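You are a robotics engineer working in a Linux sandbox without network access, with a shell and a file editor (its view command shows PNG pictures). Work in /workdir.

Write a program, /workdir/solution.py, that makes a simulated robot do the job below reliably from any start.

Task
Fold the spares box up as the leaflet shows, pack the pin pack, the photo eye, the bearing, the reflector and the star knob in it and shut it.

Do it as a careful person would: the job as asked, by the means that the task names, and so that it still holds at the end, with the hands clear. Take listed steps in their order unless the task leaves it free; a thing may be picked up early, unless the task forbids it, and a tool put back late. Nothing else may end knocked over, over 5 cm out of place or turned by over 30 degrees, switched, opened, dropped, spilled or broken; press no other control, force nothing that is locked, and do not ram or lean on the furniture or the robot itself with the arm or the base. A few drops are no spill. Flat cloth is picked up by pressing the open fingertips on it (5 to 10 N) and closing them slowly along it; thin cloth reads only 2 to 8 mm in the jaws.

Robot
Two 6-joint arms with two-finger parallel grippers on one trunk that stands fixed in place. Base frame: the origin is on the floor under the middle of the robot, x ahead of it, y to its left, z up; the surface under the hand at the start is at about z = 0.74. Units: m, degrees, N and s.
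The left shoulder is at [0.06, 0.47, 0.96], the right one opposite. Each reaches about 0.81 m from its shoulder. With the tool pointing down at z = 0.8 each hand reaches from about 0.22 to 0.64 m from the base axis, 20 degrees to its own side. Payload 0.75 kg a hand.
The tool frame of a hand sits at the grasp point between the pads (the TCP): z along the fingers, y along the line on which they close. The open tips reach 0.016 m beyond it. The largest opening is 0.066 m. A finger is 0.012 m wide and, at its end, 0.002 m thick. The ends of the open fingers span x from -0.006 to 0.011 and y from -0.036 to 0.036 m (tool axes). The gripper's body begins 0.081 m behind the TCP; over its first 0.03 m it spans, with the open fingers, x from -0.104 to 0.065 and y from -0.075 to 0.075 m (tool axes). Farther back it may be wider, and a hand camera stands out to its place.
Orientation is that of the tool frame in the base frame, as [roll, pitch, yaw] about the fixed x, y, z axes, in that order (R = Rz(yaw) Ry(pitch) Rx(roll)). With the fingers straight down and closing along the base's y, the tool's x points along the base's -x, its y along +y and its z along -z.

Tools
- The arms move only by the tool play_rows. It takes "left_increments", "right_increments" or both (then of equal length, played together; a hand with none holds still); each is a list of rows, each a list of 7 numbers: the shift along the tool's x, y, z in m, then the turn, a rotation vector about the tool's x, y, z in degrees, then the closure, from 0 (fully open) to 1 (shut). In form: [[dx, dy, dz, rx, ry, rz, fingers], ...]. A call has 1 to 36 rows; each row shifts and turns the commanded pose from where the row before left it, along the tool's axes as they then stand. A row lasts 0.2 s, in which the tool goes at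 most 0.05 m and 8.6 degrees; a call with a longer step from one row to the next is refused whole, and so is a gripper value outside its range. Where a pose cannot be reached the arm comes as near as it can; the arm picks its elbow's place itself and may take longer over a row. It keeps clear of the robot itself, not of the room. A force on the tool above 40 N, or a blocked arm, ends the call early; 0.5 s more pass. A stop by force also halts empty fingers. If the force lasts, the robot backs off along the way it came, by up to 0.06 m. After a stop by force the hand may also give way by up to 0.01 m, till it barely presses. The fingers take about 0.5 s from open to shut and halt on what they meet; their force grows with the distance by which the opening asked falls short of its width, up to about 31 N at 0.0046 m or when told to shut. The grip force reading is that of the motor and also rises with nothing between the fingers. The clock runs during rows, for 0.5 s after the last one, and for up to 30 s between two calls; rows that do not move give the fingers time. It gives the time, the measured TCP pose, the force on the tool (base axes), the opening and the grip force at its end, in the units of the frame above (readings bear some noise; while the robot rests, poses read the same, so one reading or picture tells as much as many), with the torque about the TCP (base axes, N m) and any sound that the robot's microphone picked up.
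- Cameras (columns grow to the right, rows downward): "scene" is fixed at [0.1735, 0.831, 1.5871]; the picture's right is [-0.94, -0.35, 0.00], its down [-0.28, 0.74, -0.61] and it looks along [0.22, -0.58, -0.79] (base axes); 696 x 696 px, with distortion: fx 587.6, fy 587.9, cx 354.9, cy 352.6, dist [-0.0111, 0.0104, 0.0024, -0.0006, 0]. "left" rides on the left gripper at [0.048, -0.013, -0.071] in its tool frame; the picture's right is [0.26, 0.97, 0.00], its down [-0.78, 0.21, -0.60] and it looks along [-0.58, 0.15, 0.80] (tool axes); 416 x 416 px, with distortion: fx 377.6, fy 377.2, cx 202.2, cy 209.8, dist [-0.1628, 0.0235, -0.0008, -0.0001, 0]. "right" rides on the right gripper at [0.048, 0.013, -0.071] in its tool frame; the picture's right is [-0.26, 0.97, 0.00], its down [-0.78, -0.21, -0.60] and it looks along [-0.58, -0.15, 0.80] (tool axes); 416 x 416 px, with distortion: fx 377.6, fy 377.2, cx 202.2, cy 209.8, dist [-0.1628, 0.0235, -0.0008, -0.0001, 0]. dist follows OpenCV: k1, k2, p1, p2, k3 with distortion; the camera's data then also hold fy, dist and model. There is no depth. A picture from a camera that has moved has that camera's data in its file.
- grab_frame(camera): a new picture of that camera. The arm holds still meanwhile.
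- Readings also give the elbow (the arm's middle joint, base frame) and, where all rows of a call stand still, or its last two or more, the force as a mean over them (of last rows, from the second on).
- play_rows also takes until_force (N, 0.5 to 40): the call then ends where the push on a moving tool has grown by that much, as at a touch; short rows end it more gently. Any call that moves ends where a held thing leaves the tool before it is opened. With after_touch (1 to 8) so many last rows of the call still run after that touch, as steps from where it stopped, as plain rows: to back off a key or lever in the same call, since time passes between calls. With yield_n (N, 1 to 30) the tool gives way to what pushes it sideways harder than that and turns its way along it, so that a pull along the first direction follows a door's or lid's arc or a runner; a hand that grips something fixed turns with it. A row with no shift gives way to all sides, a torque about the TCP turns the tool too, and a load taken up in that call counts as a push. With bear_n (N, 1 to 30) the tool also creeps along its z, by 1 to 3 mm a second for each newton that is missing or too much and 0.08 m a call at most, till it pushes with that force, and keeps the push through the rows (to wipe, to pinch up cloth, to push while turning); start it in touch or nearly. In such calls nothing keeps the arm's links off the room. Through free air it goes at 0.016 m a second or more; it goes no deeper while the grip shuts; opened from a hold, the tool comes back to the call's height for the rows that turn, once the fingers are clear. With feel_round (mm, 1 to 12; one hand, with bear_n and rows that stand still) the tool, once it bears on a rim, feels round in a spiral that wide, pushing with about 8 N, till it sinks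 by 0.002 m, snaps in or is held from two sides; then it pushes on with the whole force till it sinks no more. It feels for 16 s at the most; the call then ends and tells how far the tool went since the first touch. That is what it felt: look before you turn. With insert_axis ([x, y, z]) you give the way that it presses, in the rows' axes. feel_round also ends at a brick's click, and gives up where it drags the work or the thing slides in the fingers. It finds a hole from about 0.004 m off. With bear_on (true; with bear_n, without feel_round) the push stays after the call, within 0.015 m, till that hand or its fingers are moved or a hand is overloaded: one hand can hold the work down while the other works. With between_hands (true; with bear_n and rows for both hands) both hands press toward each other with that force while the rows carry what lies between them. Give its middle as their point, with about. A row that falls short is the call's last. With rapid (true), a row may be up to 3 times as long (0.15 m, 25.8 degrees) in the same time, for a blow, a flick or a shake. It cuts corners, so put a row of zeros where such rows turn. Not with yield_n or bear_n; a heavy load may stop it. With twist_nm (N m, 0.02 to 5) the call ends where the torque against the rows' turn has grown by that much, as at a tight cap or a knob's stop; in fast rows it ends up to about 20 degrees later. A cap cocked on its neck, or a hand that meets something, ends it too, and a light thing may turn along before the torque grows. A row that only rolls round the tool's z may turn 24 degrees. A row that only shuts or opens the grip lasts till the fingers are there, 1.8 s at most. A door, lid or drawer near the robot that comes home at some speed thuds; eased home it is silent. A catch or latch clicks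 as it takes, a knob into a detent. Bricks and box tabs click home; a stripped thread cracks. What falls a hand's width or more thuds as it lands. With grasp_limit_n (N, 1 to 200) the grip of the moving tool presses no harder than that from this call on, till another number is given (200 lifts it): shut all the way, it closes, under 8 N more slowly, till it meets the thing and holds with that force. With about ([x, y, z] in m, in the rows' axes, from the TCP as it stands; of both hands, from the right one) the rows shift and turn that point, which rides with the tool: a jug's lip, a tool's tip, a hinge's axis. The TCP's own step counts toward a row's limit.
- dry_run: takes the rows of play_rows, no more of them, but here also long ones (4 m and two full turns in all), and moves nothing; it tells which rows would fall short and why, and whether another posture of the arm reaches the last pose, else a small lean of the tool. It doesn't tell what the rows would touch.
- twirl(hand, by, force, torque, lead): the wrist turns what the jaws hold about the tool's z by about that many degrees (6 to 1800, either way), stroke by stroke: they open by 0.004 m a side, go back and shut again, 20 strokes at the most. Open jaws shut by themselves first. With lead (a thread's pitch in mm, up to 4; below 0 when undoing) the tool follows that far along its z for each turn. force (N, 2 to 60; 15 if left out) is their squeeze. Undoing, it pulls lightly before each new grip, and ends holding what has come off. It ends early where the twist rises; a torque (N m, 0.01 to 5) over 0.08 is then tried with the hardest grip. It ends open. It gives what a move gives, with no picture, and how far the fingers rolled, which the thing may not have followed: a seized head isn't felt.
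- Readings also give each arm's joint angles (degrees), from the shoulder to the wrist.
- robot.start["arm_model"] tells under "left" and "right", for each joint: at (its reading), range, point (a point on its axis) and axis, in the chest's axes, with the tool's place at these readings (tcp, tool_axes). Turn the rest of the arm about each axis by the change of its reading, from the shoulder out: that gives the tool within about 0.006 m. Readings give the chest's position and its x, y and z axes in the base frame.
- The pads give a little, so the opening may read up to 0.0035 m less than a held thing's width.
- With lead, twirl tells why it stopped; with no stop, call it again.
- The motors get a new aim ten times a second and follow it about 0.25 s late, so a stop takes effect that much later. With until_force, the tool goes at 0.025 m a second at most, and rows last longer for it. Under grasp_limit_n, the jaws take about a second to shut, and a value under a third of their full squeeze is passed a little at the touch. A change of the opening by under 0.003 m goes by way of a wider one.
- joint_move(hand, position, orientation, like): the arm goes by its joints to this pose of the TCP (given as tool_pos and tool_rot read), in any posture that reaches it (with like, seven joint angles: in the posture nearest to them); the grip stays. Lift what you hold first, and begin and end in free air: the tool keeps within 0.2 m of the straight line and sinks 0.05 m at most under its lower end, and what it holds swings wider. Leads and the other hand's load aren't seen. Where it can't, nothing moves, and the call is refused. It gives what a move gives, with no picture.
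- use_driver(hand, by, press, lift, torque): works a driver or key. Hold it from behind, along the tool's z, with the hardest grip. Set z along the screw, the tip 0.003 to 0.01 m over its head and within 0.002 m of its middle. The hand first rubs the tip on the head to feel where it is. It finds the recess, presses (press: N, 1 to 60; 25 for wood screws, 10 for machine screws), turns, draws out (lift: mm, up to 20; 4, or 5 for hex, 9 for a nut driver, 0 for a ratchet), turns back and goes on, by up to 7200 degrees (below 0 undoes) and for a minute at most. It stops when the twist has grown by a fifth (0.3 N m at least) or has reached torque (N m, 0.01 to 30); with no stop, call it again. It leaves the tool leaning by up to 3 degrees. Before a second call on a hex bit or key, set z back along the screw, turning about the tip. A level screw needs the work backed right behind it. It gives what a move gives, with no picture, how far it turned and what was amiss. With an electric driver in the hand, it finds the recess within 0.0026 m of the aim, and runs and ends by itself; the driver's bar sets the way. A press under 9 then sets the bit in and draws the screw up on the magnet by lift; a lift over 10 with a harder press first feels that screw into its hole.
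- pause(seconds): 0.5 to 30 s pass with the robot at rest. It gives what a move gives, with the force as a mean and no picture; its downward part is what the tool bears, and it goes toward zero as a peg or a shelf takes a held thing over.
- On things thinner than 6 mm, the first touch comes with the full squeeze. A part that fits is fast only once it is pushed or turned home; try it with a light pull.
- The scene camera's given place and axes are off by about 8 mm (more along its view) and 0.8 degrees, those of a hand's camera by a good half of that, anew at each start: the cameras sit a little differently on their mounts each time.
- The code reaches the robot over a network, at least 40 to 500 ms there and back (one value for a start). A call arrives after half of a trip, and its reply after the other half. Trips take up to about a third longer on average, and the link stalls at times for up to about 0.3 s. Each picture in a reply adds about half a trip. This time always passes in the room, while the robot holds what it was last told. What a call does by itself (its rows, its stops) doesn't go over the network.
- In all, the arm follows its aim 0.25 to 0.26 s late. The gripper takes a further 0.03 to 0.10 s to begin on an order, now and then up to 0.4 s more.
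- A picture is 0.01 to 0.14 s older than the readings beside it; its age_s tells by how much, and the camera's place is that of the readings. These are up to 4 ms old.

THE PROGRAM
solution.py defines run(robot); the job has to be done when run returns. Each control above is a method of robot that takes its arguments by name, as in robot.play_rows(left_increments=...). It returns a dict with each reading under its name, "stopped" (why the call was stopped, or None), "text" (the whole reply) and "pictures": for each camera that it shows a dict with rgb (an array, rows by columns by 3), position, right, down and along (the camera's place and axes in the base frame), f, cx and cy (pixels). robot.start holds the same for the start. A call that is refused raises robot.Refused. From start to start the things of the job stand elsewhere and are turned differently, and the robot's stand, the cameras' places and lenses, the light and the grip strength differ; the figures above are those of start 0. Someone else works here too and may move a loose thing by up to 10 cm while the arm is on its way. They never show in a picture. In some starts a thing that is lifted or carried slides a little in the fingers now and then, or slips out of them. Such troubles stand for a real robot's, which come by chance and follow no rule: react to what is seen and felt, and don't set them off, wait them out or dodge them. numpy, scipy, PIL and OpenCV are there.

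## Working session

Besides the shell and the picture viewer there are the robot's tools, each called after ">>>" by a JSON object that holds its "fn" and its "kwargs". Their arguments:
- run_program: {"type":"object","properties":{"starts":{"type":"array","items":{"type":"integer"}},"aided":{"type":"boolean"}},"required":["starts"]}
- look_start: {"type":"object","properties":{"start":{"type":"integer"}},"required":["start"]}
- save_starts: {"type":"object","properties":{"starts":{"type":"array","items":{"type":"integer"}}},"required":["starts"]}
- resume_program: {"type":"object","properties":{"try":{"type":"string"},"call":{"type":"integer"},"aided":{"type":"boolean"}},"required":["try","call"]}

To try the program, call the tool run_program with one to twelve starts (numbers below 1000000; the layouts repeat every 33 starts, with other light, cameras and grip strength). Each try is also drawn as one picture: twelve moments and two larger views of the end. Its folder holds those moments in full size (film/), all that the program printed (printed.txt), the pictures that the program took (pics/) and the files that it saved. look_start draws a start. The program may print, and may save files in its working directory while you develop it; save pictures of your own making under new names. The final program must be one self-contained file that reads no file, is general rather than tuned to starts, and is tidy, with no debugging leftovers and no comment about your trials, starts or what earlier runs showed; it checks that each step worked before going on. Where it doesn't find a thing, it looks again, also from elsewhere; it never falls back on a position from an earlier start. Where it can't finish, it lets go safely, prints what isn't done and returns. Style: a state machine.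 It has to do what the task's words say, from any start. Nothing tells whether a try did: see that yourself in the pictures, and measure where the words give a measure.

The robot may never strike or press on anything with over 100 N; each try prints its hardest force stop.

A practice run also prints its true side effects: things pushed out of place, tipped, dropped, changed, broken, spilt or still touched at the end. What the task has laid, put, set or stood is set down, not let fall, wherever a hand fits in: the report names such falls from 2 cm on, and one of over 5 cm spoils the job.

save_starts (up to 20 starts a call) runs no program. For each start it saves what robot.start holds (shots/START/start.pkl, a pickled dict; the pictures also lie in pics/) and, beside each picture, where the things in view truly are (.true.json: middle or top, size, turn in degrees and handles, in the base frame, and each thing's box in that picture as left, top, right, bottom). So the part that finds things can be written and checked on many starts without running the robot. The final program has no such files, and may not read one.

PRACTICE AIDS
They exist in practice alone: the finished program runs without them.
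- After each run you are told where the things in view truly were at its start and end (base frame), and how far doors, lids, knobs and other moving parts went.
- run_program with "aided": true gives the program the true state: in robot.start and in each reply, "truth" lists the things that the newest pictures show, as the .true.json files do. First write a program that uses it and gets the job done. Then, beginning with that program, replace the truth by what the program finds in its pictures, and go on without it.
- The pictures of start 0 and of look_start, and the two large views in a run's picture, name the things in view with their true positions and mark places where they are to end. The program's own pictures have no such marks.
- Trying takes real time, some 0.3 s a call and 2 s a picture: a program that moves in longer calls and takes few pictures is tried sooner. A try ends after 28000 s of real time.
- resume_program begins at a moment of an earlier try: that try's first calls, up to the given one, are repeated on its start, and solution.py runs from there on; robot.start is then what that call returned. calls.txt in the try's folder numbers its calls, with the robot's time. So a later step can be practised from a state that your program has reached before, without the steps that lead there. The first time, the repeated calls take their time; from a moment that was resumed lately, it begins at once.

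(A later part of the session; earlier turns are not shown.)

```bash
cd /workdir && ls && wc -l lib/*.py && cat lib/k_folder.py
```

```text
__pycache__
dev
lib
lib_062
lib_063
lib_065
lib_066
lib_067
lib_068
lib_069
lib_082
lib_084
lib_085
lib_old
mk
pics
runs
shots
solution.py
start0
tmp
   159 lib/a_geo.py
    84 lib/b_box.py
   202 lib/c_see.py
   209 lib/d_est.py
   235 lib/e_arm.py
    62 lib/f_fold.py
   100 lib/g_find.py
   132 lib/h_parts.py
   261 lib/i_bench.py
   282 lib/j_handle.py
   362 lib/k_folder.py
   321 lib/l_job.py
   123 lib/x_dev.py
  2532 total


# ---------------------------------------------------------------- the folds

PIN_FORCE = 20.0
EAR_START, EAR_PEAK = -10, 164
ROLLED_IN = {'front': 89, 'top': 80, 'inner': 99}


def profile(box, tip, lean, gap, finger=1, push=None, pitch=0):
    """A waypoint in the box's middle plane: the rear (1) or front (-1) fingertip at (y, z), the tips leaning to the rear."""
    middle = np.array(tip) - finger * gap / 2 * vec(cos(lean), sin(lean))
    return to(box.at(0, *middle), box.R @ tool(0, lean, 90) @ rot(pitch * Y), gap, None if push is None else box.R @ vec(0, *push))


def on_outside(name, distance, off=0, **fold):
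    """(y, z) in the box's axes of a point on the outer face of the lid or its flap, at a distance from their crease."""
    return Box(np.zeros(3), np.eye(3), fold).on(name, 0, PANELS[name][1][1] + distance, -CARD / 2 - off)[1:]


class Folder(Handler):
    """The strokes that fold the box."""

    def __init__(self, robot):
        super().__init__(robot)
        self.lifted, self.strokes, self.flattened = set(), Counter(), Counter()

    # ---- flaps that lie on the table

    def plan_crease(self, hand, name, box):
        """The best way to work a crease on a box standing so, with its margin."""
        cloud, plans = self.obstacles(box=False), []
        for along, pitch in product((0, -30, 30) if 'side' in name else (0,), (0,) if name == 'inner' else (0, 10, -10, 20, -20)):
            crease = Crease(box, hand, name, along, pitch, name in self.lifted)
            inside = crease.stance(42)
            poses = [crease.inner(-inside, z, -2, WIDEST) for z in (3, 75)] + [crease.inner(-35, 3, roll, 50) for roll in (14, 28, 42)]
            support = self.table.margin(crease.point(WIDEST - inside, 0)) - 3
            plans.append((min(support, self.ease(hand, poses, cloud)) - abs(pitch) / 20 - abs(along) / 60, crease))
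        return max(plans, key=lambda plan: plan[0])

    def work(self, crease, peak=135):
        """Works a crease once more, and looks how far it then stays folded."""
        hand, arm = crease.hand, self.arm[crease.hand]
        p, R = crease.inner(-crease.stance(42), 75, 0, WIDEST)[:2]
        if np.linalg.norm(arm.p - p) > 40 or np.linalg.norm(rotvec(arm.R.T @ R)) > 20:
            self.rest(OTHER[hand])
            self.travel(hand, p, R, WIDEST)
            self.look(hand, shift=4)
            crease.follow(self.box)
        flatten = peak >= 135 and crease.fold > (58 if 'side' in crease.name else 48)
        inside, roll = crease.stance(crease.length + 4 if flatten else 42), 0 if flatten else -1 if crease.fold else -1.7
        self.move(**{hand: [crease.inner(-inside, crease.length * sin(min(crease.fold, 90)) + 12, roll, WIDEST)]}, free=True)
        self.look(hand)
        crease.follow(self.box)
        self.move(**{hand: [crease.inner(-inside, 6, roll, WIDEST)]})
        self.move(**{hand: [crease.inner(-inside, CARD, roll, WIDEST), to(push=-PIN_FORCE * Z)]}, stride=4)
        pinned, fold = self.inner_finger(crease), crease.fold
        try:
            if flatten:
                self.flatten(crease, inside)
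            else:
                self.doubt(crease.name, *((10, 0) if not fold else (42, 28, 56, fold, 70) if fold < 31 else
                                          (0.53 * peak, 0.42 * peak, 0.64 * peak, fold)))
                self.stroke(crease, inside, self.ground_outer_finger(crease, inside, roll), peak)
        except Stopped:
            pass
        self.belief.expect_box(self.box.p + 0.7 * (self.inner_finger(crease) - pinned) * heading(crease.heading))
        self.unpin(crease)
        self.look(hand, 'scene', shift=9)
        if fold and self.box.fold[crease.name] < 20:
            self.lifted.discard(crease.name)

    def inner_finger(self, crease):
        arm = self.arm[crease.hand]
        p, R = arm.pose
        return (p - crease.origin) @ heading(crease.heading) - arm.opening / 2 * abs(R[:, 1] @ heading(crease.heading))

    def ground_outer_finger(self, crease, inside, roll):
        """Rolls the pinned hand till its torque tells that the outer fingertip just clears the table."""
        def tipping():
            return self.arm[crease.hand].torque @ heading(crease.heading + 90)
        while not crease.fold and tipping() > 0.1 and roll > -6:
            roll -= 0.7
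            self.move(**{crease.hand: [crease.inner(-inside, CARD, roll, WIDEST)]})
        while tipping() < 0.12 and roll < 2:
            roll += 0.4
            self.move(**{crease.hand: [crease.inner(-inside, CARD, roll, WIDEST)]})
        return roll

    def stroke(self, crease, inside, roll, peak):
        """The outer finger takes the flap by its edge and lifts it as the hand rolls about the inner finger.

        A flat flap that keeps slipping off is squeezed harder and lifted call by call, as each call renews the squeeze.
        """
        hand, fold = crease.hand, crease.fold
        self.strokes[crease.name] += 1
        fresh = not fold
        firm = fresh and self.strokes[crease.name] > 2
        end = roll + (42 if crease.name == 'inner' else 27) * crease.length / 63 if fresh else 42
        rolls = np.linspace(roll, end, 11 if firm else 6 if fresh and crease.name != 'inner' else 9)[1:]
        width, grip = crease.contact(inside, fold, roll)[0], 25 if firm else 12.5 if fresh else 11
        if fold < 31:
            gap = crease.contact(inside, crease.rolling(inside, fold, roll, rolls)[-1], end)[0] - 10
            self.move(**{hand: [crease.inner(-inside, CARD, roll, width, gap), to(), to()]}, grip=grip)
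            inside += np.clip(self.arm[hand].opening + 1.5 - width, -3, 3)
            pulls = np.minimum(6, rolls + 3) if firm else np.minimum(3, (rolls + 3) / 4)
            path = [crease.inner(-inside, CARD, r, crease.contact(inside, f, r)[0] - 1.5, gap, crease.force(pull, PIN_FORCE))
                    for f, r, pull in zip(crease.rolling(inside, fold, roll, rolls), rolls, pulls)]
        else:
            widths = [crease.contact(inside, np.interp(r, [roll, end], [fold + 10, peak]), r)[0] for r in rolls]
            path = [crease.inner(-inside, CARD, roll, width - 2, width - 6), to(), to()]
            path += [crease.inner(-inside, CARD, r, w, w - 2, crease.force(3, PIN_FORCE)) for w, r in zip(widths, rolls)]
        for leg in [[way] for way in path] if firm else [path]:
            self.move(**{hand: leg}, turn=4.6 if fresh else 2.7, grip=grip)
        if fresh:
            self.wait(3)
            if self.arm[hand].squeeze > 2:
                self.lifted.add(crease.name)

    def flatten(self, crease, inside):
        """Bends a flap that already stands right over towards its parent, and keeps it so for a moment.

        A side cannot go as far as a wing, as its ears then meet the walls and splay, both alike.
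        """
        def way(fold, roll, push):
            return crease.inner(-inside, CARD, roll, min(WIDEST, crease.contact(inside, fold, roll)[0]), None, push)
        start, side = min(crease.fold, 95), 'side' in crease.name
        self.doubt(crease.name, *((87, 97, 76) if side else (98, 85, 110)), crease.fold)
        if side:
            self.doubt(('front ear' + crease.name[-1], 'back ear' + crease.name[-1]), (-14, -14), (-32, -32), (0, 0))
        path = [way(f, np.interp(f, [start, 115, 150, 172], [0, 40, 40, 15]),
                    crease.force(np.interp(f, [start, 100, 135, 160], [0, 4, 4, 0]), PIN_FORCE))
                for f in np.linspace(start, 161 if side else 172, 15)]
        self.move(**{crease.hand: path}, turn=3, grip=25)
        self.wait(8 if side else 4)
        self.flattened[crease.name] += 1
        self.move(**{crease.hand: [way(f, r, -PIN_FORCE * Z) for f, r in ((140, 28), (110, 20), (85, 5))]})

    def unpin(self, crease):
        """Rolls the hand upright about the inner finger as the jaws open, and lifts it."""
        arm = self.arm[crease.hand]
        u, width = self.inner_finger(crease), arm.opening
        roll = np.degrees(np.arcsin(arm.R[:, 2] @ heading(crease.heading)))
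        push = -min(0.45 * PIN_FORCE, np.linalg.norm(arm.push)) * Z
        self.move(**{crease.hand: [crease.inner(u, CARD, roll, width, arm.gap, push)]})
        arm.gap = width
        path = [crease.inner(u, CARD, roll * (1 - t), width + (WIDEST - width) * t)
                for t in np.linspace(0, 1, max(3, int((WIDEST - width) / 6)))[1:]]
        self.move(**{crease.hand: path + [to(), to(push=0), crease.inner(u, 75, 0, WIDEST)]}, turn=5, free=True)

    # ---- ears and walls

    def ear_grip(self, name, pitches, fold, side=None, above=0):
        """The pose that pinches a front ear. While it turns, its side is tilted out, which lifts its tip over the grooves."""
        sign, wall = 1 if name.endswith('+') else -1, 'side' + name[-1]
        p = self.box.but({wall: side or 83, name: fold}).on(name, sign * (106.5 + above), -112)
        axes = self.box.but({wall: side or 89, name: max(fold, EAR_START)}).frames()[name][0] @ np.c_[-sign * Y, Z, -sign * X]
        return p, axes @ rot(np.interp(fold, [70, 165], pitches) * Y)

    def plan_ear(self, name):
        """The hand's pitch at the start and the end of a front ear's turn, with the margin that this leaves."""
        cloud = self.obstacles('right', box=False)

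        def margin(pitches):
            poses = [self.ear_grip(name, pitches, fold) for fold in np.linspace(EAR_START, EAR_PEAK, 12)]
            poses += [self.ear_grip(name, pitches, fold, 89, above)
                      for fold, above in ((EAR_START, 45), (self.box.fold[name], 0), (100, 45))]
            return self.ease('right', poses, cloud, 10)
        return max((margin(pitches) - np.abs(pitches).sum() / 20, pitches)
                   for pitches in ((0, 0), (0, 10), (10, 10), (-10, -10), (-10, 10)))

    def turn_ear(self, name, pitches, seconds):
        """Pinches a front ear, turns it right over about its crease, keeps it so for some seconds and leads it back."""
        def lying(fold, above):
            return self.ear_grip(name, pitches, fold, self.box.fold['side' + name[-1]], above)
        self.travel('right', *lying(max(self.box.fold[name], EAR_START), 45), WIDEST)
        self.doubt(name, *(self.box.fold[name] + vec(0, -18, -36, 18)))
        self.look('right', shift=2)
        start = max(self.box.fold[name], EAR_START)
        self.doubt(name, self.box.fold[name], -36, -18, 0)
        self.move(right=[to(*lying(self.box.fold[name], 32), 44), to(*lying(self.box.fold[name], 0))], stride=10, free=True)
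        self.move(right=[to(*lying(start, 0), 0), to(), to()], grip=200)
        if not 0.7 < self.arm['right'].opening < 6:
            raise Trouble('the ear is not in the fingers')
        self.doubt(name, 82, 65, 97, 45, start)
        self.move(right=[to(*self.ear_grip(name, pitches, fold)) for fold in np.linspace(start, EAR_PEAK, 23)], turn=8)
        self.wait(seconds)
        self.move(right=[to(*self.ear_grip(name, pitches, fold)) for fold in np.linspace(EAR_PEAK, 100, 9)]
                  + [to(gap=30), to(), to(), to(*self.ear_grip(name, pitches, 100, 89, 45))], turn=8, stride=12, free=True)
        self.look_at_front()

    def look_at_front(self, **options):
        self.travel('right', *self.aimed('right', self.box.at(0, -85, 30), 225, self.box.yaw + 55, 55), WIDEST)
        self.look('right', 'scene', **options)

    def ear_sweep(self, name, fold, outer=95, off=0):
        """The waypoint with one finger on a back ear's outer face, or so far off it, and the other outside its side.

        Close to the robot's body the gripper leans away from it.
        """
        x, y = 89.5 - 37 * sin(fold) + (10 + off) * cos(fold), 76 + 37 * cos(fold) + (10 + off) * sin(fold)
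        outer = max(outer, x)
        p = self.box.at((1 if name.endswith('+') else -1) * (x + outer) / 2, y, 24)
        return to(p, rot(np.clip((BODY_FRONT + 90 - p[0]) / 1.7, 0, 14) * Y) @ self.box.R @ tool(-90, 25, -90), outer - x)

    def sweep(self, name):
        """Sweeps a back ear round with one finger while the other backs up the side, and then squeezes it against the side."""
        sign = 1 if name.endswith('+') else -1
        p, R = self.ear_sweep(name, min(self.box.fold[name], 85))[:2]
        self.travel('left', p + 55 * Z, R, WIDEST)
        self.doubt(name, *(self.box.fold[name] + vec(0, -18, 18)))
        self.look('left', shift=2)
        start = min(self.box.fold[name], 85)
        p, R, gap, _ = self.ear_sweep(name, start, off=7 if start > 20 else 13)
        self.move(left=[to(p + 45 * Z, R, gap), to(), to(), to(p)], stride=10, free=True, grip=200)
        if self.arm['left'].pose[0][2] > p[2] + 6:
            self.doubt(name, start, start - 20, start + 20)
            raise Trouble('the fingers came down on the ear')
        self.doubt(name, 98, 82, 112, 60, start)
        path = [self.ear_sweep(name, fold, np.interp(fold, [110, 150], [95, 91])) for fold in np.linspace(start, 150, 16)]
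        self.move(left=path + [to(self.box.at(sign * 85.5, 41, 24), gap=0), to(), to()], stride=8)
        self.wait(4)
        self.move(left=[to(gap=22), to(), to()])
        overlook = self.aimed('left', self.box.at(sign * 50, 85, 25), 190, self.box.yaw - 90, 55)
        self.move(left=[to(self.arm['left'].p + 48 * Z), to(*overlook, WIDEST)], stride=15, free=True)
        self.look('left', 'scene')

    def roll(self):
        """The right hand scoops the front wall up and rolls the inner wall over and in; it ends astride both."""
        arm = self.arm['right']
        from_flat = ((104, 1, 36), (90, 1, 36), (85, 7, 36), (80, 14, 38), (77, 25, 40),
                     (77, 37, 40), (77, 50, 37), (77, 63, 32), (77, 76, 26), (77, 88, 20))
        from_half_way = ((104, 5, 42), (42, 16, 42), (38, 40, 42), (38, 65, 40), (38, 86, 35), (58, 86, 22))
        arc = from_flat if self.box.fold['front'] < 22 else from_half_way

        def scoop():
            return [profile(self.box, (-79 - r * cos(a), CARD / 2 + r * sin(a)), lean, 0) for r, a, lean in arc]

        def astride(y, z, lean, outer, push=(0, 0)):
            return profile(self.box, (y, z), lean, (y - outer) / cos(lean), push=push)
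        self.travel('right', scoop()[0][0] + 60 * Z, scoop()[0][1], WIDEST)
        self.look('right', shift=2)
        self.move(right=[to(gap=0), to(), to(scoop()[0][0] + 10 * Z), scoop()[0]], stride=10, free=True, grip=200)
        self.doubt(tuple(ROLLED_IN), tuple(ROLLED_IN.values()),
                   (50, 50, 47), (51, 31, 69), (50, 20, 40), (42, 5, 20), (22, 4, 15), (3, 2, 12))
        self.move(right=scoop()[1:], stride=8, turn=4, grip=200)
        if self.arm['left'].pose[0][2] > CARD + 6:
            raise Trouble('the box tips up instead of the front wall')
        for stage in ([(-90, 60, 20, -90), (-78, 58, 20, -78, (5, 0)), (-67, 55, 20, -94, (6, -7)), (-64, 48, 15, -94, (2, -12))],
                      [(-61, 42, 10, -88, (0, -11))], [(-54, 34, 5, -88, (0, -7)), (-47, 25, 0, -87, (0, -5))],
                      [(-47, 14, 0, -85, (0, -2)), (-50, 7, 0, -83)]):
            self.move(right=[astride(*way) for way in stage], stride=4, turn=4)
            if stage[-1][1] == 42 and arm.pose[0][2] + arm.opening / 2 * sin(10) > 46:
                raise Trouble('the inner wall does not go down')
        self.move(right=[astride(-57, 6, 0, -82), astride(-62, 7, 0, -81)], stride=4)

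    def straddle_front(self):
        """Sets the right hand's fingers astride the front wall that stands rolled in."""
        self.travel('right', self.box.at(0, -72, 85), self.box.R @ tool(0), WIDEST)
        self.look('right', shift=2)
        self.doubt(tuple(ROLLED_IN), tuple(ROLLED_IN.values()), (50, 50, 47))
        self.move(right=[to(self.box.at(0, -72, 60), gap=40), to(self.box.at(0, -72, 7))], stride=8)

    def press_home(self):
        """Pinches the front and inner walls together at their foot, lifts them till the tabs pass the base, and presses these in."""
        self.move(right=[to(gap=0), to(), to()], grip=200)
        for force in (6, 12, 18):
            self.move(right=[to(self.box.at(0, -74, 8), push=force * Z), to(), to()])
            if self.arm['right'].opening < 10:
                break
        for force in (12, 22, 28, 33):
            if self.clicks < 2:
                self.move(right=[to(push=-force * Z), to(), to()])
        self.move(right=[to(push=0), to(gap=40), to(), to(), to(self.box.at(0, -74, 85), gap=WIDEST)], stride=15, free=True)
        if self.clicks >= 2:
            self.lock_front()
        self.look_at_front()

    def lock_front(self):
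        """With its tabs home, the front wall holds itself, the sides and the front ears at known angles."""
        self.unsure, self.worked = {}, {}
        self.belief.locked = {**ROLLED_IN, **dict.fromkeys(('side-', 'side+', 'front ear-', 'front ear+'), 90)}
        self.belief.loosen_folds(0)

    def lift_lid(self):
        """The left hand pinches the flap and lifts the lid by it, so that a finger can get under the lid afterwards."""
        def way(angle, out=22):
            box, flap = self.box, max(self.box.fold['flap'], 42)
            return to(box.but({'back': 0.65 * angle, 'lid': 0.35 * angle, 'flap': flap}).on('flap', 0, 272.5 + out),
                      box.R @ tool(0, 90 - angle - flap, -90))
        self.travel('left', *way(0, 72)[:2], 44)
        self.look('left')
        self.move(left=[to(*way(0, 60)[:2], 34), way(0)], stride=10, free=True)
        self.move(left=[to(gap=0), to(), to()], grip=200)
        if not 0.7 < self.arm['left'].opening < 6:
            raise Trouble('the flap is not in the fingers')
        path = [way(a) for a in (*np.linspace(0, 55, 10), 44, 33, 22)] + [to(gap=34), to(), to(), way(22, 75), to(gap=WIDEST)]
        self.doubt(('back', 'lid'), (13, 0), (25, 0), (0, 0), (37, 2), (10, 12), (0, 15))
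        self.move(left=path, stride=15, free=True)
        self.look('left', 'scene')

    def push_up(self):
        """The left hand slides under the lid and pushes the back wall upright for a moment."""
        box, start = self.box, max(20, self.box.fold['back'] + self.box.fold['lid'] - 10)
        path = [profile(box, on_outside('lid', np.interp(t, [30, 90], [120, 50]), np.interp(t, [20, 65], [22, 0]),
                                        back=0.85 * t, lid=0.15 * t), -50, 0) for t in np.linspace(start, 107, 12)]
        self.travel('left', box.at(0, 315, 50), path[0][1], 0)
        self.move(left=[to(box.at(0, 305, 10)), to(box.at(0, 255, 12))], stride=12, free=True)
        self.doubt(('back', 'lid'), (44, 3), (56, 3), (30, 3), (15, 2), (40, 18), (25, 25))
        self.move(left=path, stride=15)
        self.wait(5)
        self.move(left=path[:1:-1] + [to(path[2][0] + box.R @ vec(0, 110, 10))], free=True)
        self.rest('left')
        self.look('scene', 'right')

    def lean_lid(self):
        """With the right hand as a stop before the box, the left one leans the lid over and stays astride its crease."""
        box = self.box

        def way(t):
            back = min(0.85 * t, 90)
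            tip = on_outside('lid', np.interp(t, [40, 95], [120, 57]), np.interp(t, [20, 65], [22, 0]), back=back, lid=t - back)
            return profile(self.box, tip, -np.interp(t, [105, 140], [50, 42]), np.interp(t, [80, 110], [0, 64]), -1,
                           np.interp(t, [60, 105], [0, 6]) * vec(-sin(t), cos(t)))
        self.rest('left')
        self.travel('right', box.at(0, -105, 90), box.R @ tool(0, 40, 90), WIDEST)
        self.look('right', 'scene', shift=4)
        self.move(right=[to(gap=0), to()] + [profile(self.box, (y, 36), 40, 0) for y in (-95, -82)], stride=10, free=True, grip=200)
        self.travel('left', way(35)[0] + box.R @ vec(0, 85, 0), way(35)[1], 0)
        self.doubt(('back', 'lid'), (90, 52), (90, 38), (90, 66), (103, 25), (75, 45), (55, 25), (45, 5))
        self.move(left=[way(t) for t in np.linspace(35, 142, 16)], stride=15)
        self.insist('left', 1.5, 12, 2)

    def tuck(self):
        """The right hand takes lid and flap between its fingers, bends the flap under and leads it in behind the front wall."""
        def astride(front, rear, push=None):
            span = np.subtract(rear, front)
            return profile(self.box, front, bearing(span), np.linalg.norm(span), -1, push, -15)

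        def way(lid, flap, push=None, off=0):
            front = on_outside('flap', 27, off, back=90, lid=lid, flap=flap)
            return astride(front, on_outside('lid', np.clip(50 - front[0], 112, 136), off, back=90, lid=lid), push)

        def low(y, z, lid, push=None):
            return astride((y, z), on_outside('lid', 112, back=90, lid=lid), push)
        over = way(56, self.box.fold['flap'])
        self.move(right=[to(self.box.at(0, -125, 45)), to(self.box.at(0, -125, 175), over[1], 50), to(over[0] + 55 * Z)], free=True)
        self.look('right', 'scene', enough=0.35)
        flap = self.box.fold['flap']
        self.doubt(('back', 'lid', 'flap'), (88, 93, 86), (88, 75, 70), (90, 60, 55), (90, 55, 25),
                   (85, 60, 0), (70, 50, 55), (50, 45, 55), (45, 30, 50))
        self.move(right=[way(56, flap, off=10)] + [way(lid, flap, (0, -2)) for lid in (56, 62, 68)], stride=8)
        self.insist('right', 1.5, 6, 1)
        self.move(left=[to(push=-1.5 * self.box.R[:, 1]), to()])
        self.move(right=[way(68, flap + t * (112 - flap), (4 * t, -3)) for t in np.linspace(0, 1, 8)], stride=5)
        self.insist('right', 2, 9, 1)
        self.move(right=[way(73, 108), low(-64.5, 55, 77.5), low(-67, 55, 80)], stride=4)
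        self.move(right=[low(-78, 56, 84, (0, -4)), to(), to()], stride=4)
        self.move(right=[low(-90, 52, 91, (0, -8)), to(), to()], stride=4)
        self.wait(10)
        self.move(right=[to(push=0), to(self.arm['right'].p + 70 * Z)], stride=10, free=True)
        self.move(left=[to(push=0), to(self.arm['left'].p + self.box.R @ vec(0, 50, 50))], stride=10, free=True)
```

```bash
cd /workdir && cat lib/l_job.py && cat lib/f_fold.py
```

```text
# ---------------------------------------------------------------- the job, as a state machine

MOST_TROUBLES = 24
READY_TO_PACK = {**dict.fromkeys(CREASES, 90), 'back': 43, 'lid': 2, 'flap': 45}


class Job(Folder):
    """Each state looks at what is still to do, does one step of it, checks that step and names the next state."""

    # What each state is for, and how often it may come up.
    STATES = {
        'survey': ('finding the box and the parts', 6),
        'calibrate': ('matching the hands to the cameras', 6),
        'make_room': ('moving the parts out of the way', 20),
        'fold_sides': ('folding up the sides', 45),
        'clear_stand': ('making room for the folded box', 12),
        'fold_front_ears': ('folding in the front ears', 20),
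        'lift_front': ('lifting the front wall', 18),
        'roll_front': ('rolling the front wall in', 9),
        'fold_back_ears': ('folding in the back ears', 12),
        'crease_lid': ('creasing the wings and the flap', 50),
        'raise_back': ('raising the back wall', 10),
        'pack': ('packing the parts', 28),
        'shut': ('shutting the lid', 6),
    }

    def __init__(self, robot):
        super().__init__(robot)
        self.state, self.visits, self.troubles, self.shaken = 'survey', Counter(), 0, False
        self.calibrated, self.origin = set(), None

    def run(self):
        while self.state:
            self.visits[self.state] += not self.shaken
            if self.visits[self.state] > self.STATES[self.state][1] or self.troubles > MOST_TROUBLES:
                return self.give_up()
            self.step()
        print('The box is folded, packed and shut.')

    def step(self):
        """Whatever goes wrong in a step, the next one first frees the hands and takes stock."""
        try:
            if self.shaken:
                self.recover()
            else:
                before, self.state, self.stuck = self.state, getattr(self, self.state)(), 0
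                if self.state != before:
                    self.worked = {}
        except Exception as trouble:
            print(f'Trouble while {self.STATES[self.state][0]}: {trouble}')
            self.troubles, self.stuck, self.shaken = self.troubles + 1, self.stuck + 1, True

    def recover(self):
        """Frees the hands, looks for what has slipped from them, and takes stock."""
        for hand, part in [(hand, self.free_hand(hand)) for hand in ('right', 'left')]:
            if part:
                self.seek(part, hand)
        self.rest('right', 'left')
        if self.box_found:
            self.take_stock()
        self.shaken = False

    def give_up(self):
        states = list(self.STATES)
        print('Not done: ' + ', '.join(self.STATES[state][0] for state in states[states.index(self.state):]) + '.')
        for action, hand in product((self.free_hand, self.rest), ('right', 'left')):
            try:
                action(hand)
            except Exception as trouble:
                print(f'Trouble while letting go: {trouble}')

    def take_stock(self):
        """With the arms at rest: finds the box and the parts anew, and the table's edges while the blank is untouched.

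        If the scene camera misses the box time and again, the hand cameras look for it.
        """
        view = self.picture('scene')
        if not (self.find_box(view) or self.stuck > 2 and any(map(self.find_box, self.overlooks()))):
            raise Trouble('the box is not to be seen')
        if not self.visits['make_room']:
            self.table = Table(view)
        self.find_parts(view)

    # ---- where the box is worked on

    def stand(self, fold=None):
        """The box squared up before the robot, where both arms reach it and its wings lie on the table."""
        x = max(self.table.near + 134, 388)
        return Box(vec(x, 2 - 0.85 * (x - 388), 0), np.eye(3), {**self.box.fold, **(fold or {})})

    def sweep_of(self, *boxes):
        """The outline of the table that the box covers on its way through these places."""
        return hull_of(np.concatenate([np.r_[box_cloud(box), [box.at(0, -195 if box.fold['front'] < 60 else -100)]] for box in boxes]))

    def shift_one(self, parts, *boxes):
        """Moves one of the parts out of the box's way to its stand through these places, if need be from hand to hand.

        Tells whether there was a way.
        """
        way, later = self.sweep_of(self.box, *boxes, self.stand({'side-': 85, 'side+': 85})), self.stand(READY_TO_PACK)
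        return any(self.shift(part, way, later, 'right', 'right') or self.shift(part, way, later, 'left', 'left')
                   or all(grip.hand == 'left' for grip in self.grips(part))
                   and self.shift(part, self.sweep_of(self.box), self.box, 'left', 'right') for part in parts)

    def must_shift(self, parts, *boxes):
        """If the parts stay out of reach time and again, the box gives way to them first."""
        if self.stuck > 2 and max(self.box.fold['side-'], self.box.fold['side+']) > 60 and not self.grips(parts[0]):
            self.back_off(parts[0])
        if not self.shift_one(parts, *boxes):
            raise Trouble(f'there is no way to move the {parts[0].name}')

    def clear_way(self, *boxes):
        """Moves one part that lies in the box's way through these places, if any does; tells whether one did."""
        self.hunt_parts()
        way = self.sweep_of(self.box, *boxes)
        in_the_way = [part for part in self.parts if not part.packed and outside(way, part.points()).min() < 14]
        if in_the_way:
            self.must_shift(in_the_way, *boxes)
        return bool(in_the_way)

    def bring(self, goal):
        for hand in HANDS:
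            self.let_go(hand)
        if self.clear_way(goal):
            return
        if max(self.box.fold['side-'], self.box.fold['side+']) > 60:
            self.carry(goal)
        else:
            self.drag(goal.p)

    def in_place(self, nearer=34):
        """Tells whether the box is at its stand, or at most so much nearer; if not, takes a step to bring it there."""
        x, y, _ = self.box.p - self.stand().p
        if -nearer < x < 20 and abs(y) < 25 and abs(self.box.yaw) < 6:
            return True
        self.bring(self.stand())
        return False

    # ---- the states

    def survey(self):
        self.rest(*HANDS)
        self.take_stock()
        return 'calibrate'

    def calibrate(self):
        """Each hand camera sees the blank from three postures, which tells how far that arm's readings are off."""
        hand = next(hand for hand in HANDS if hand not in self.calibrated)
        self.rest(OTHER[hand])
        target = min((self.box.at(0, y) for y in (-70, 200)), key=lambda p: p[1] if hand == 'right' else 0)
        options, used = self.viewpoints(hand, target, (230, 300, 380, 460, 540)), []
        for _ in range(min(5, len(options))):
            choice = max(options, key=lambda o: -o[0] / 4 + (min(np.linalg.norm(o[2] - wrist) for wrist in used) if used
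                                                            else -abs(o[2][0]) - abs(o[2][2])))
            options = [option for option in options if option is not choice]
            self.travel(hand, *choice[1], WIDEST)
            if self.sight_box(hand):
                used.append(choice[2])
            if len(used) == 3:
                break
        else:
            raise Trouble(f'the {hand} camera does not see the box well')
        self.calibrated.add(hand)
        if len(self.calibrated) < len(HANDS):
            return 'calibrate'
        self.rest(hand)
        self.take_stock()
        return 'make_room'

    def make_room(self):
        """Working the sides draws the blank to and fro, so it needs some room."""
        shifted = [Box(self.box.at(x, 0), self.box.R) for x in (-30, 20)]
        return 'make_room' if self.clear_way(*shifted) else 'fold_sides'

    def fold_sides(self):
        """The nearer side comes first, as working the farther one draws the blank towards the table's edge."""
        least = 85 if self.visits['fold_sides'] < 24 else 80
        sides = [name for name in ('side-', 'side+') if self.box.fold[name] < least]
        sides.sort(key=lambda name: self.box.on(name, *PANELS[name][1])[0])
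        if not sides:
            return 'clear_stand'
        for name in sorted(sides, key=lambda name: name not in self.lifted and self.box.fold[name] < 30):
            margin, crease = self.plan_crease('left', name, self.box)
            if margin > (0 if crease.fold else 2):
                self.work(crease)
                return 'fold_sides'
        turning = max(self.box.fold['side-'], self.box.fold['side+']) > 60
        places = [Box(vec(max(self.table.near + 150, 388), y, 0), np.eye(3) if turning else self.box.R, self.box.fold)
                  for y in sorted(range(20, 381, 60), key=lambda y: abs(y - self.box.p[1]))]
        self.bring(max(places, key=lambda box: min(8, max(self.plan_crease('left', name, box)[0] for name in sides))))
        return 'fold_sides'

    def clear_stand(self):
        """Parts that the folded box would hem in are moved while the hands can still get at them."""
        self.hunt_parts()
        later = self.stand(READY_TO_PACK)
        hemmed = [part for part in self.parts if all(grip.merit < 3 for grip in self.grips(part, later))]
        if self.visits['clear_stand'] < 9 and self.stuck < 2 and self.shift_one(hemmed):
            return 'clear_stand'
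        return 'fold_front_ears'

    def fold_front_ears(self):
        """They are left short of square, so that they spring against the front wall and stay clear of the inner wall."""
        ears = [name for name in ('front ear-', 'front ear+') if self.box.fold[name] < 72]
        if not ears:
            self.let_go('left')
            return 'lift_front'
        if self.in_place():
            self.hold('left', 70, 35, 20)
            margin, pitches = self.plan_ear(ears[0])
            if margin > 0:
                self.turn_ear(ears[0], pitches, 1.5 if self.box.fold[ears[0]] < 55 else 5)
            else:
                self.bring(self.stand())
        return 'fold_front_ears'

    def lift_front(self):
        """The inner wall is lifted a little, so that a finger can get under it."""
        if 'inner' in self.lifted or sum(self.box.fold[name] for name in ROLLED_IN) > 9:
            return 'roll_front'
        if self.in_place():
            self.work(self.plan_crease('right', 'inner', self.box)[1])
        return 'lift_front'

    def roll_front(self):
        """The wall is locked once both tabs have clicked, or once it has stood several pressings."""
        standing = self.box.fold['front'] > 75
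        if standing and (self.clicks >= 2 or self.visits['roll_front'] > 5):
            self.lock_front()
            self.let_go('left')
            return 'fold_back_ears'
        if self.in_place():
            self.hold('left', 5, 43, 21)
            if standing:
                self.straddle_front()
            else:
                self.roll()
            self.press_home()
        return 'roll_front'

    def fold_back_ears(self):
        ears = [name for name in ('back ear-', 'back ear+') if self.box.fold[name] < 88]
        if not ears:
            self.let_go('right')
            return 'crease_lid'
        if self.in_place(9):
            self.hold('right', -8, 30, 18)
            self.sweep(ears[0])
        return 'fold_back_ears'

    def crease_lid(self):
        """The wings are bent well past square to clear the sides; the flap stays springy, as its spring holds the lid shut.

        An upright wing's angle is hard to see, so the more often it has been flattened, the less it needs to show.
        """
        names = [name for name, least in (('wing-', 92.5), ('wing+', 92.5), ('flap', 43))
                 if self.box.fold[name] < least - 2.5 * min(self.flattened[name], 6)]
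        if not names:
            return 'raise_back'
        margin, crease = self.plan_crease('left', names[0], self.box)
        if margin > 0:
            self.work(crease, 95 if names[0] == 'flap' else 135)
        else:
            self.bring(self.stand())
        return 'crease_lid'

    def raise_back(self):
        fold = self.box.fold
        if fold['back'] > 32:
            self.let_go('right')
            return 'pack'
        if self.in_place():
            self.hold('right', -8, 30, 18)
            if fold['back'] + 0.77 * fold['lid'] < 8:
                self.lift_lid()
            else:
                self.push_up()
        return 'raise_back'

    def askew(self, part):
        """Tells whether a packed part lies where the wings, the flap, the back ears or the parts still to come need room."""
        x, y, _ = self.box.local(part.points()).T
        crowding = any(np.abs(part.packed[0][:2] - part.berth) > (8, 14)) and not all(other.packed for other in self.parts)
        return crowding or np.abs(x).max() > 73 or y.min() < -64 or y.max() > 68

    def pack(self):
        """Parts that have dropped into the box or lie askew in it are set right first, as long as that goes well."""
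        self.hunt_parts()
        loose = [part for part in self.parts if not part.packed]
        amiss = [part for part in self.parts if part.packed and self.visits['pack'] < 16
                 and (self.stuck < 4 if part.dropped else self.stuck < 2 and self.askew(part))]
        if (amiss or loose) and not self.in_place():
            return 'pack'
        for part in amiss + loose:
            if plan := self.packing_plan(part):
                self.stow(part, *plan)
                return 'pack'
        if loose:
            self.must_shift(loose)
        return 'pack' if loose else 'shut'

    def shut(self):
        """The lid is shut if it lies level some time after the hands have left it."""
        if self.box.fold['lid'] + self.box.fold['back'] < 175:
            if not self.in_place():
                return 'shut'
            self.lean_lid()
            self.tuck()
        self.rest('left')
        self.wait(8)
        self.look_at_front(shift=6, enough=0.4)
        if self.box.fold['lid'] + self.box.fold['back'] < 175:
            return 'shut'
        self.rest(*HANDS)
        return None


def run(robot):
    Job(robot).run()


# ---------------------------------------------------------------- folding a flap that lies on the table, with one hand

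class Crease:
    """The upright plane across a crease whose parent panel lies on the table: u points outwards, z up.

    The inner finger stands on the parent and the outer finger works the flap. Roll swings the tips outwards.
    """

    def __init__(self, box, hand, name, along, pitch, lifted):
        self.hand, self.name, self.along, self.pitch, self.lifted = hand, name, along, pitch, lifted
        self.follow(box)
        facing = bearing(self.origin - SHOULDER[hand])
        self.side = 1 if abs(wrap(self.heading - 90 - facing)) < 90 else -1

    def follow(self, box):
        """Takes place and fold from the box. The inner wall and the narrow wall top before it count as one flap.

        Small folds are hard to see, so they go by whether the flap has been felt to lift.
        """
        parent, at, out, _ = PANELS['top' if self.name == 'inner' else self.name]
        self.length = (np.subtract(PANELS[self.name][3], at) @ out).max()
        self.fold = box.fold[self.name] if box.fold[self.name] > (20 if self.lifted else 30) else 10.0 * self.lifted
        self.origin = box.on(parent, *(at + self.along * vec(-out[1], out[0]))) * (1, 1, 0)
        self.heading = bearing(box.R @ vec(*out, 0))

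    def point(self, u, z):
        return self.origin + u * heading(self.heading) + z * Z

    def axes(self, roll):
        return tool(self.heading - 90 * self.side, roll, self.heading) @ rot(self.pitch * max(0, roll) / 42 * Y)

    def force(self, inwards, down):
        return -inwards * heading(self.heading) - down * Z

    def inner(self, u, z, roll, width, gap=None, push=None):
        """The waypoint that puts the inner finger's tip at (u, z)."""
        tip = self.point(u + width / 2 * cos(roll), z + width / 2 * sin(roll))
        return to(tip, self.axes(roll), width if gap is None else gap, push)

    def skin(self, fold):
        """(u, z) of the edge of the flap's outer face."""
        return vec(self.length * cos(fold) + CARD / 2 * sin(fold), CARD / 2 + self.length * sin(fold) - CARD / 2 * cos(fold))

    def stance(self, most):
        """How far inside the crease the inner finger can stand with the outer one just clear of the flap."""
        return min(WIDEST - 2.5 - self.skin(self.fold)[0], most)

    def contact(self, inside, fold, roll):
        """The gap at which the outer finger meets the flap, and how far above its tip the flap's edge then is."""
        u, z = self.skin(fold) + (inside, -CARD)
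        width, depth = u * cos(roll) + z * sin(roll), z * cos(roll) - u * sin(roll)
        if fold - roll > 90:
            width = (inside * sin(fold) + CARD / 2) / sin(fold - roll)
        return width, depth

    def rolling(self, inside, fold, roll, rolls):
        """The folds that the flap passes when its edge sticks to the rolling outer finger."""
        folds = np.arange(0.0, 135, 0.25)
        depth = self.contact(inside, fold, roll)[1]
        return [folds[np.argmin([abs(self.contact(inside, f, r)[1] - depth) for f in folds])] for r in rolls]
```

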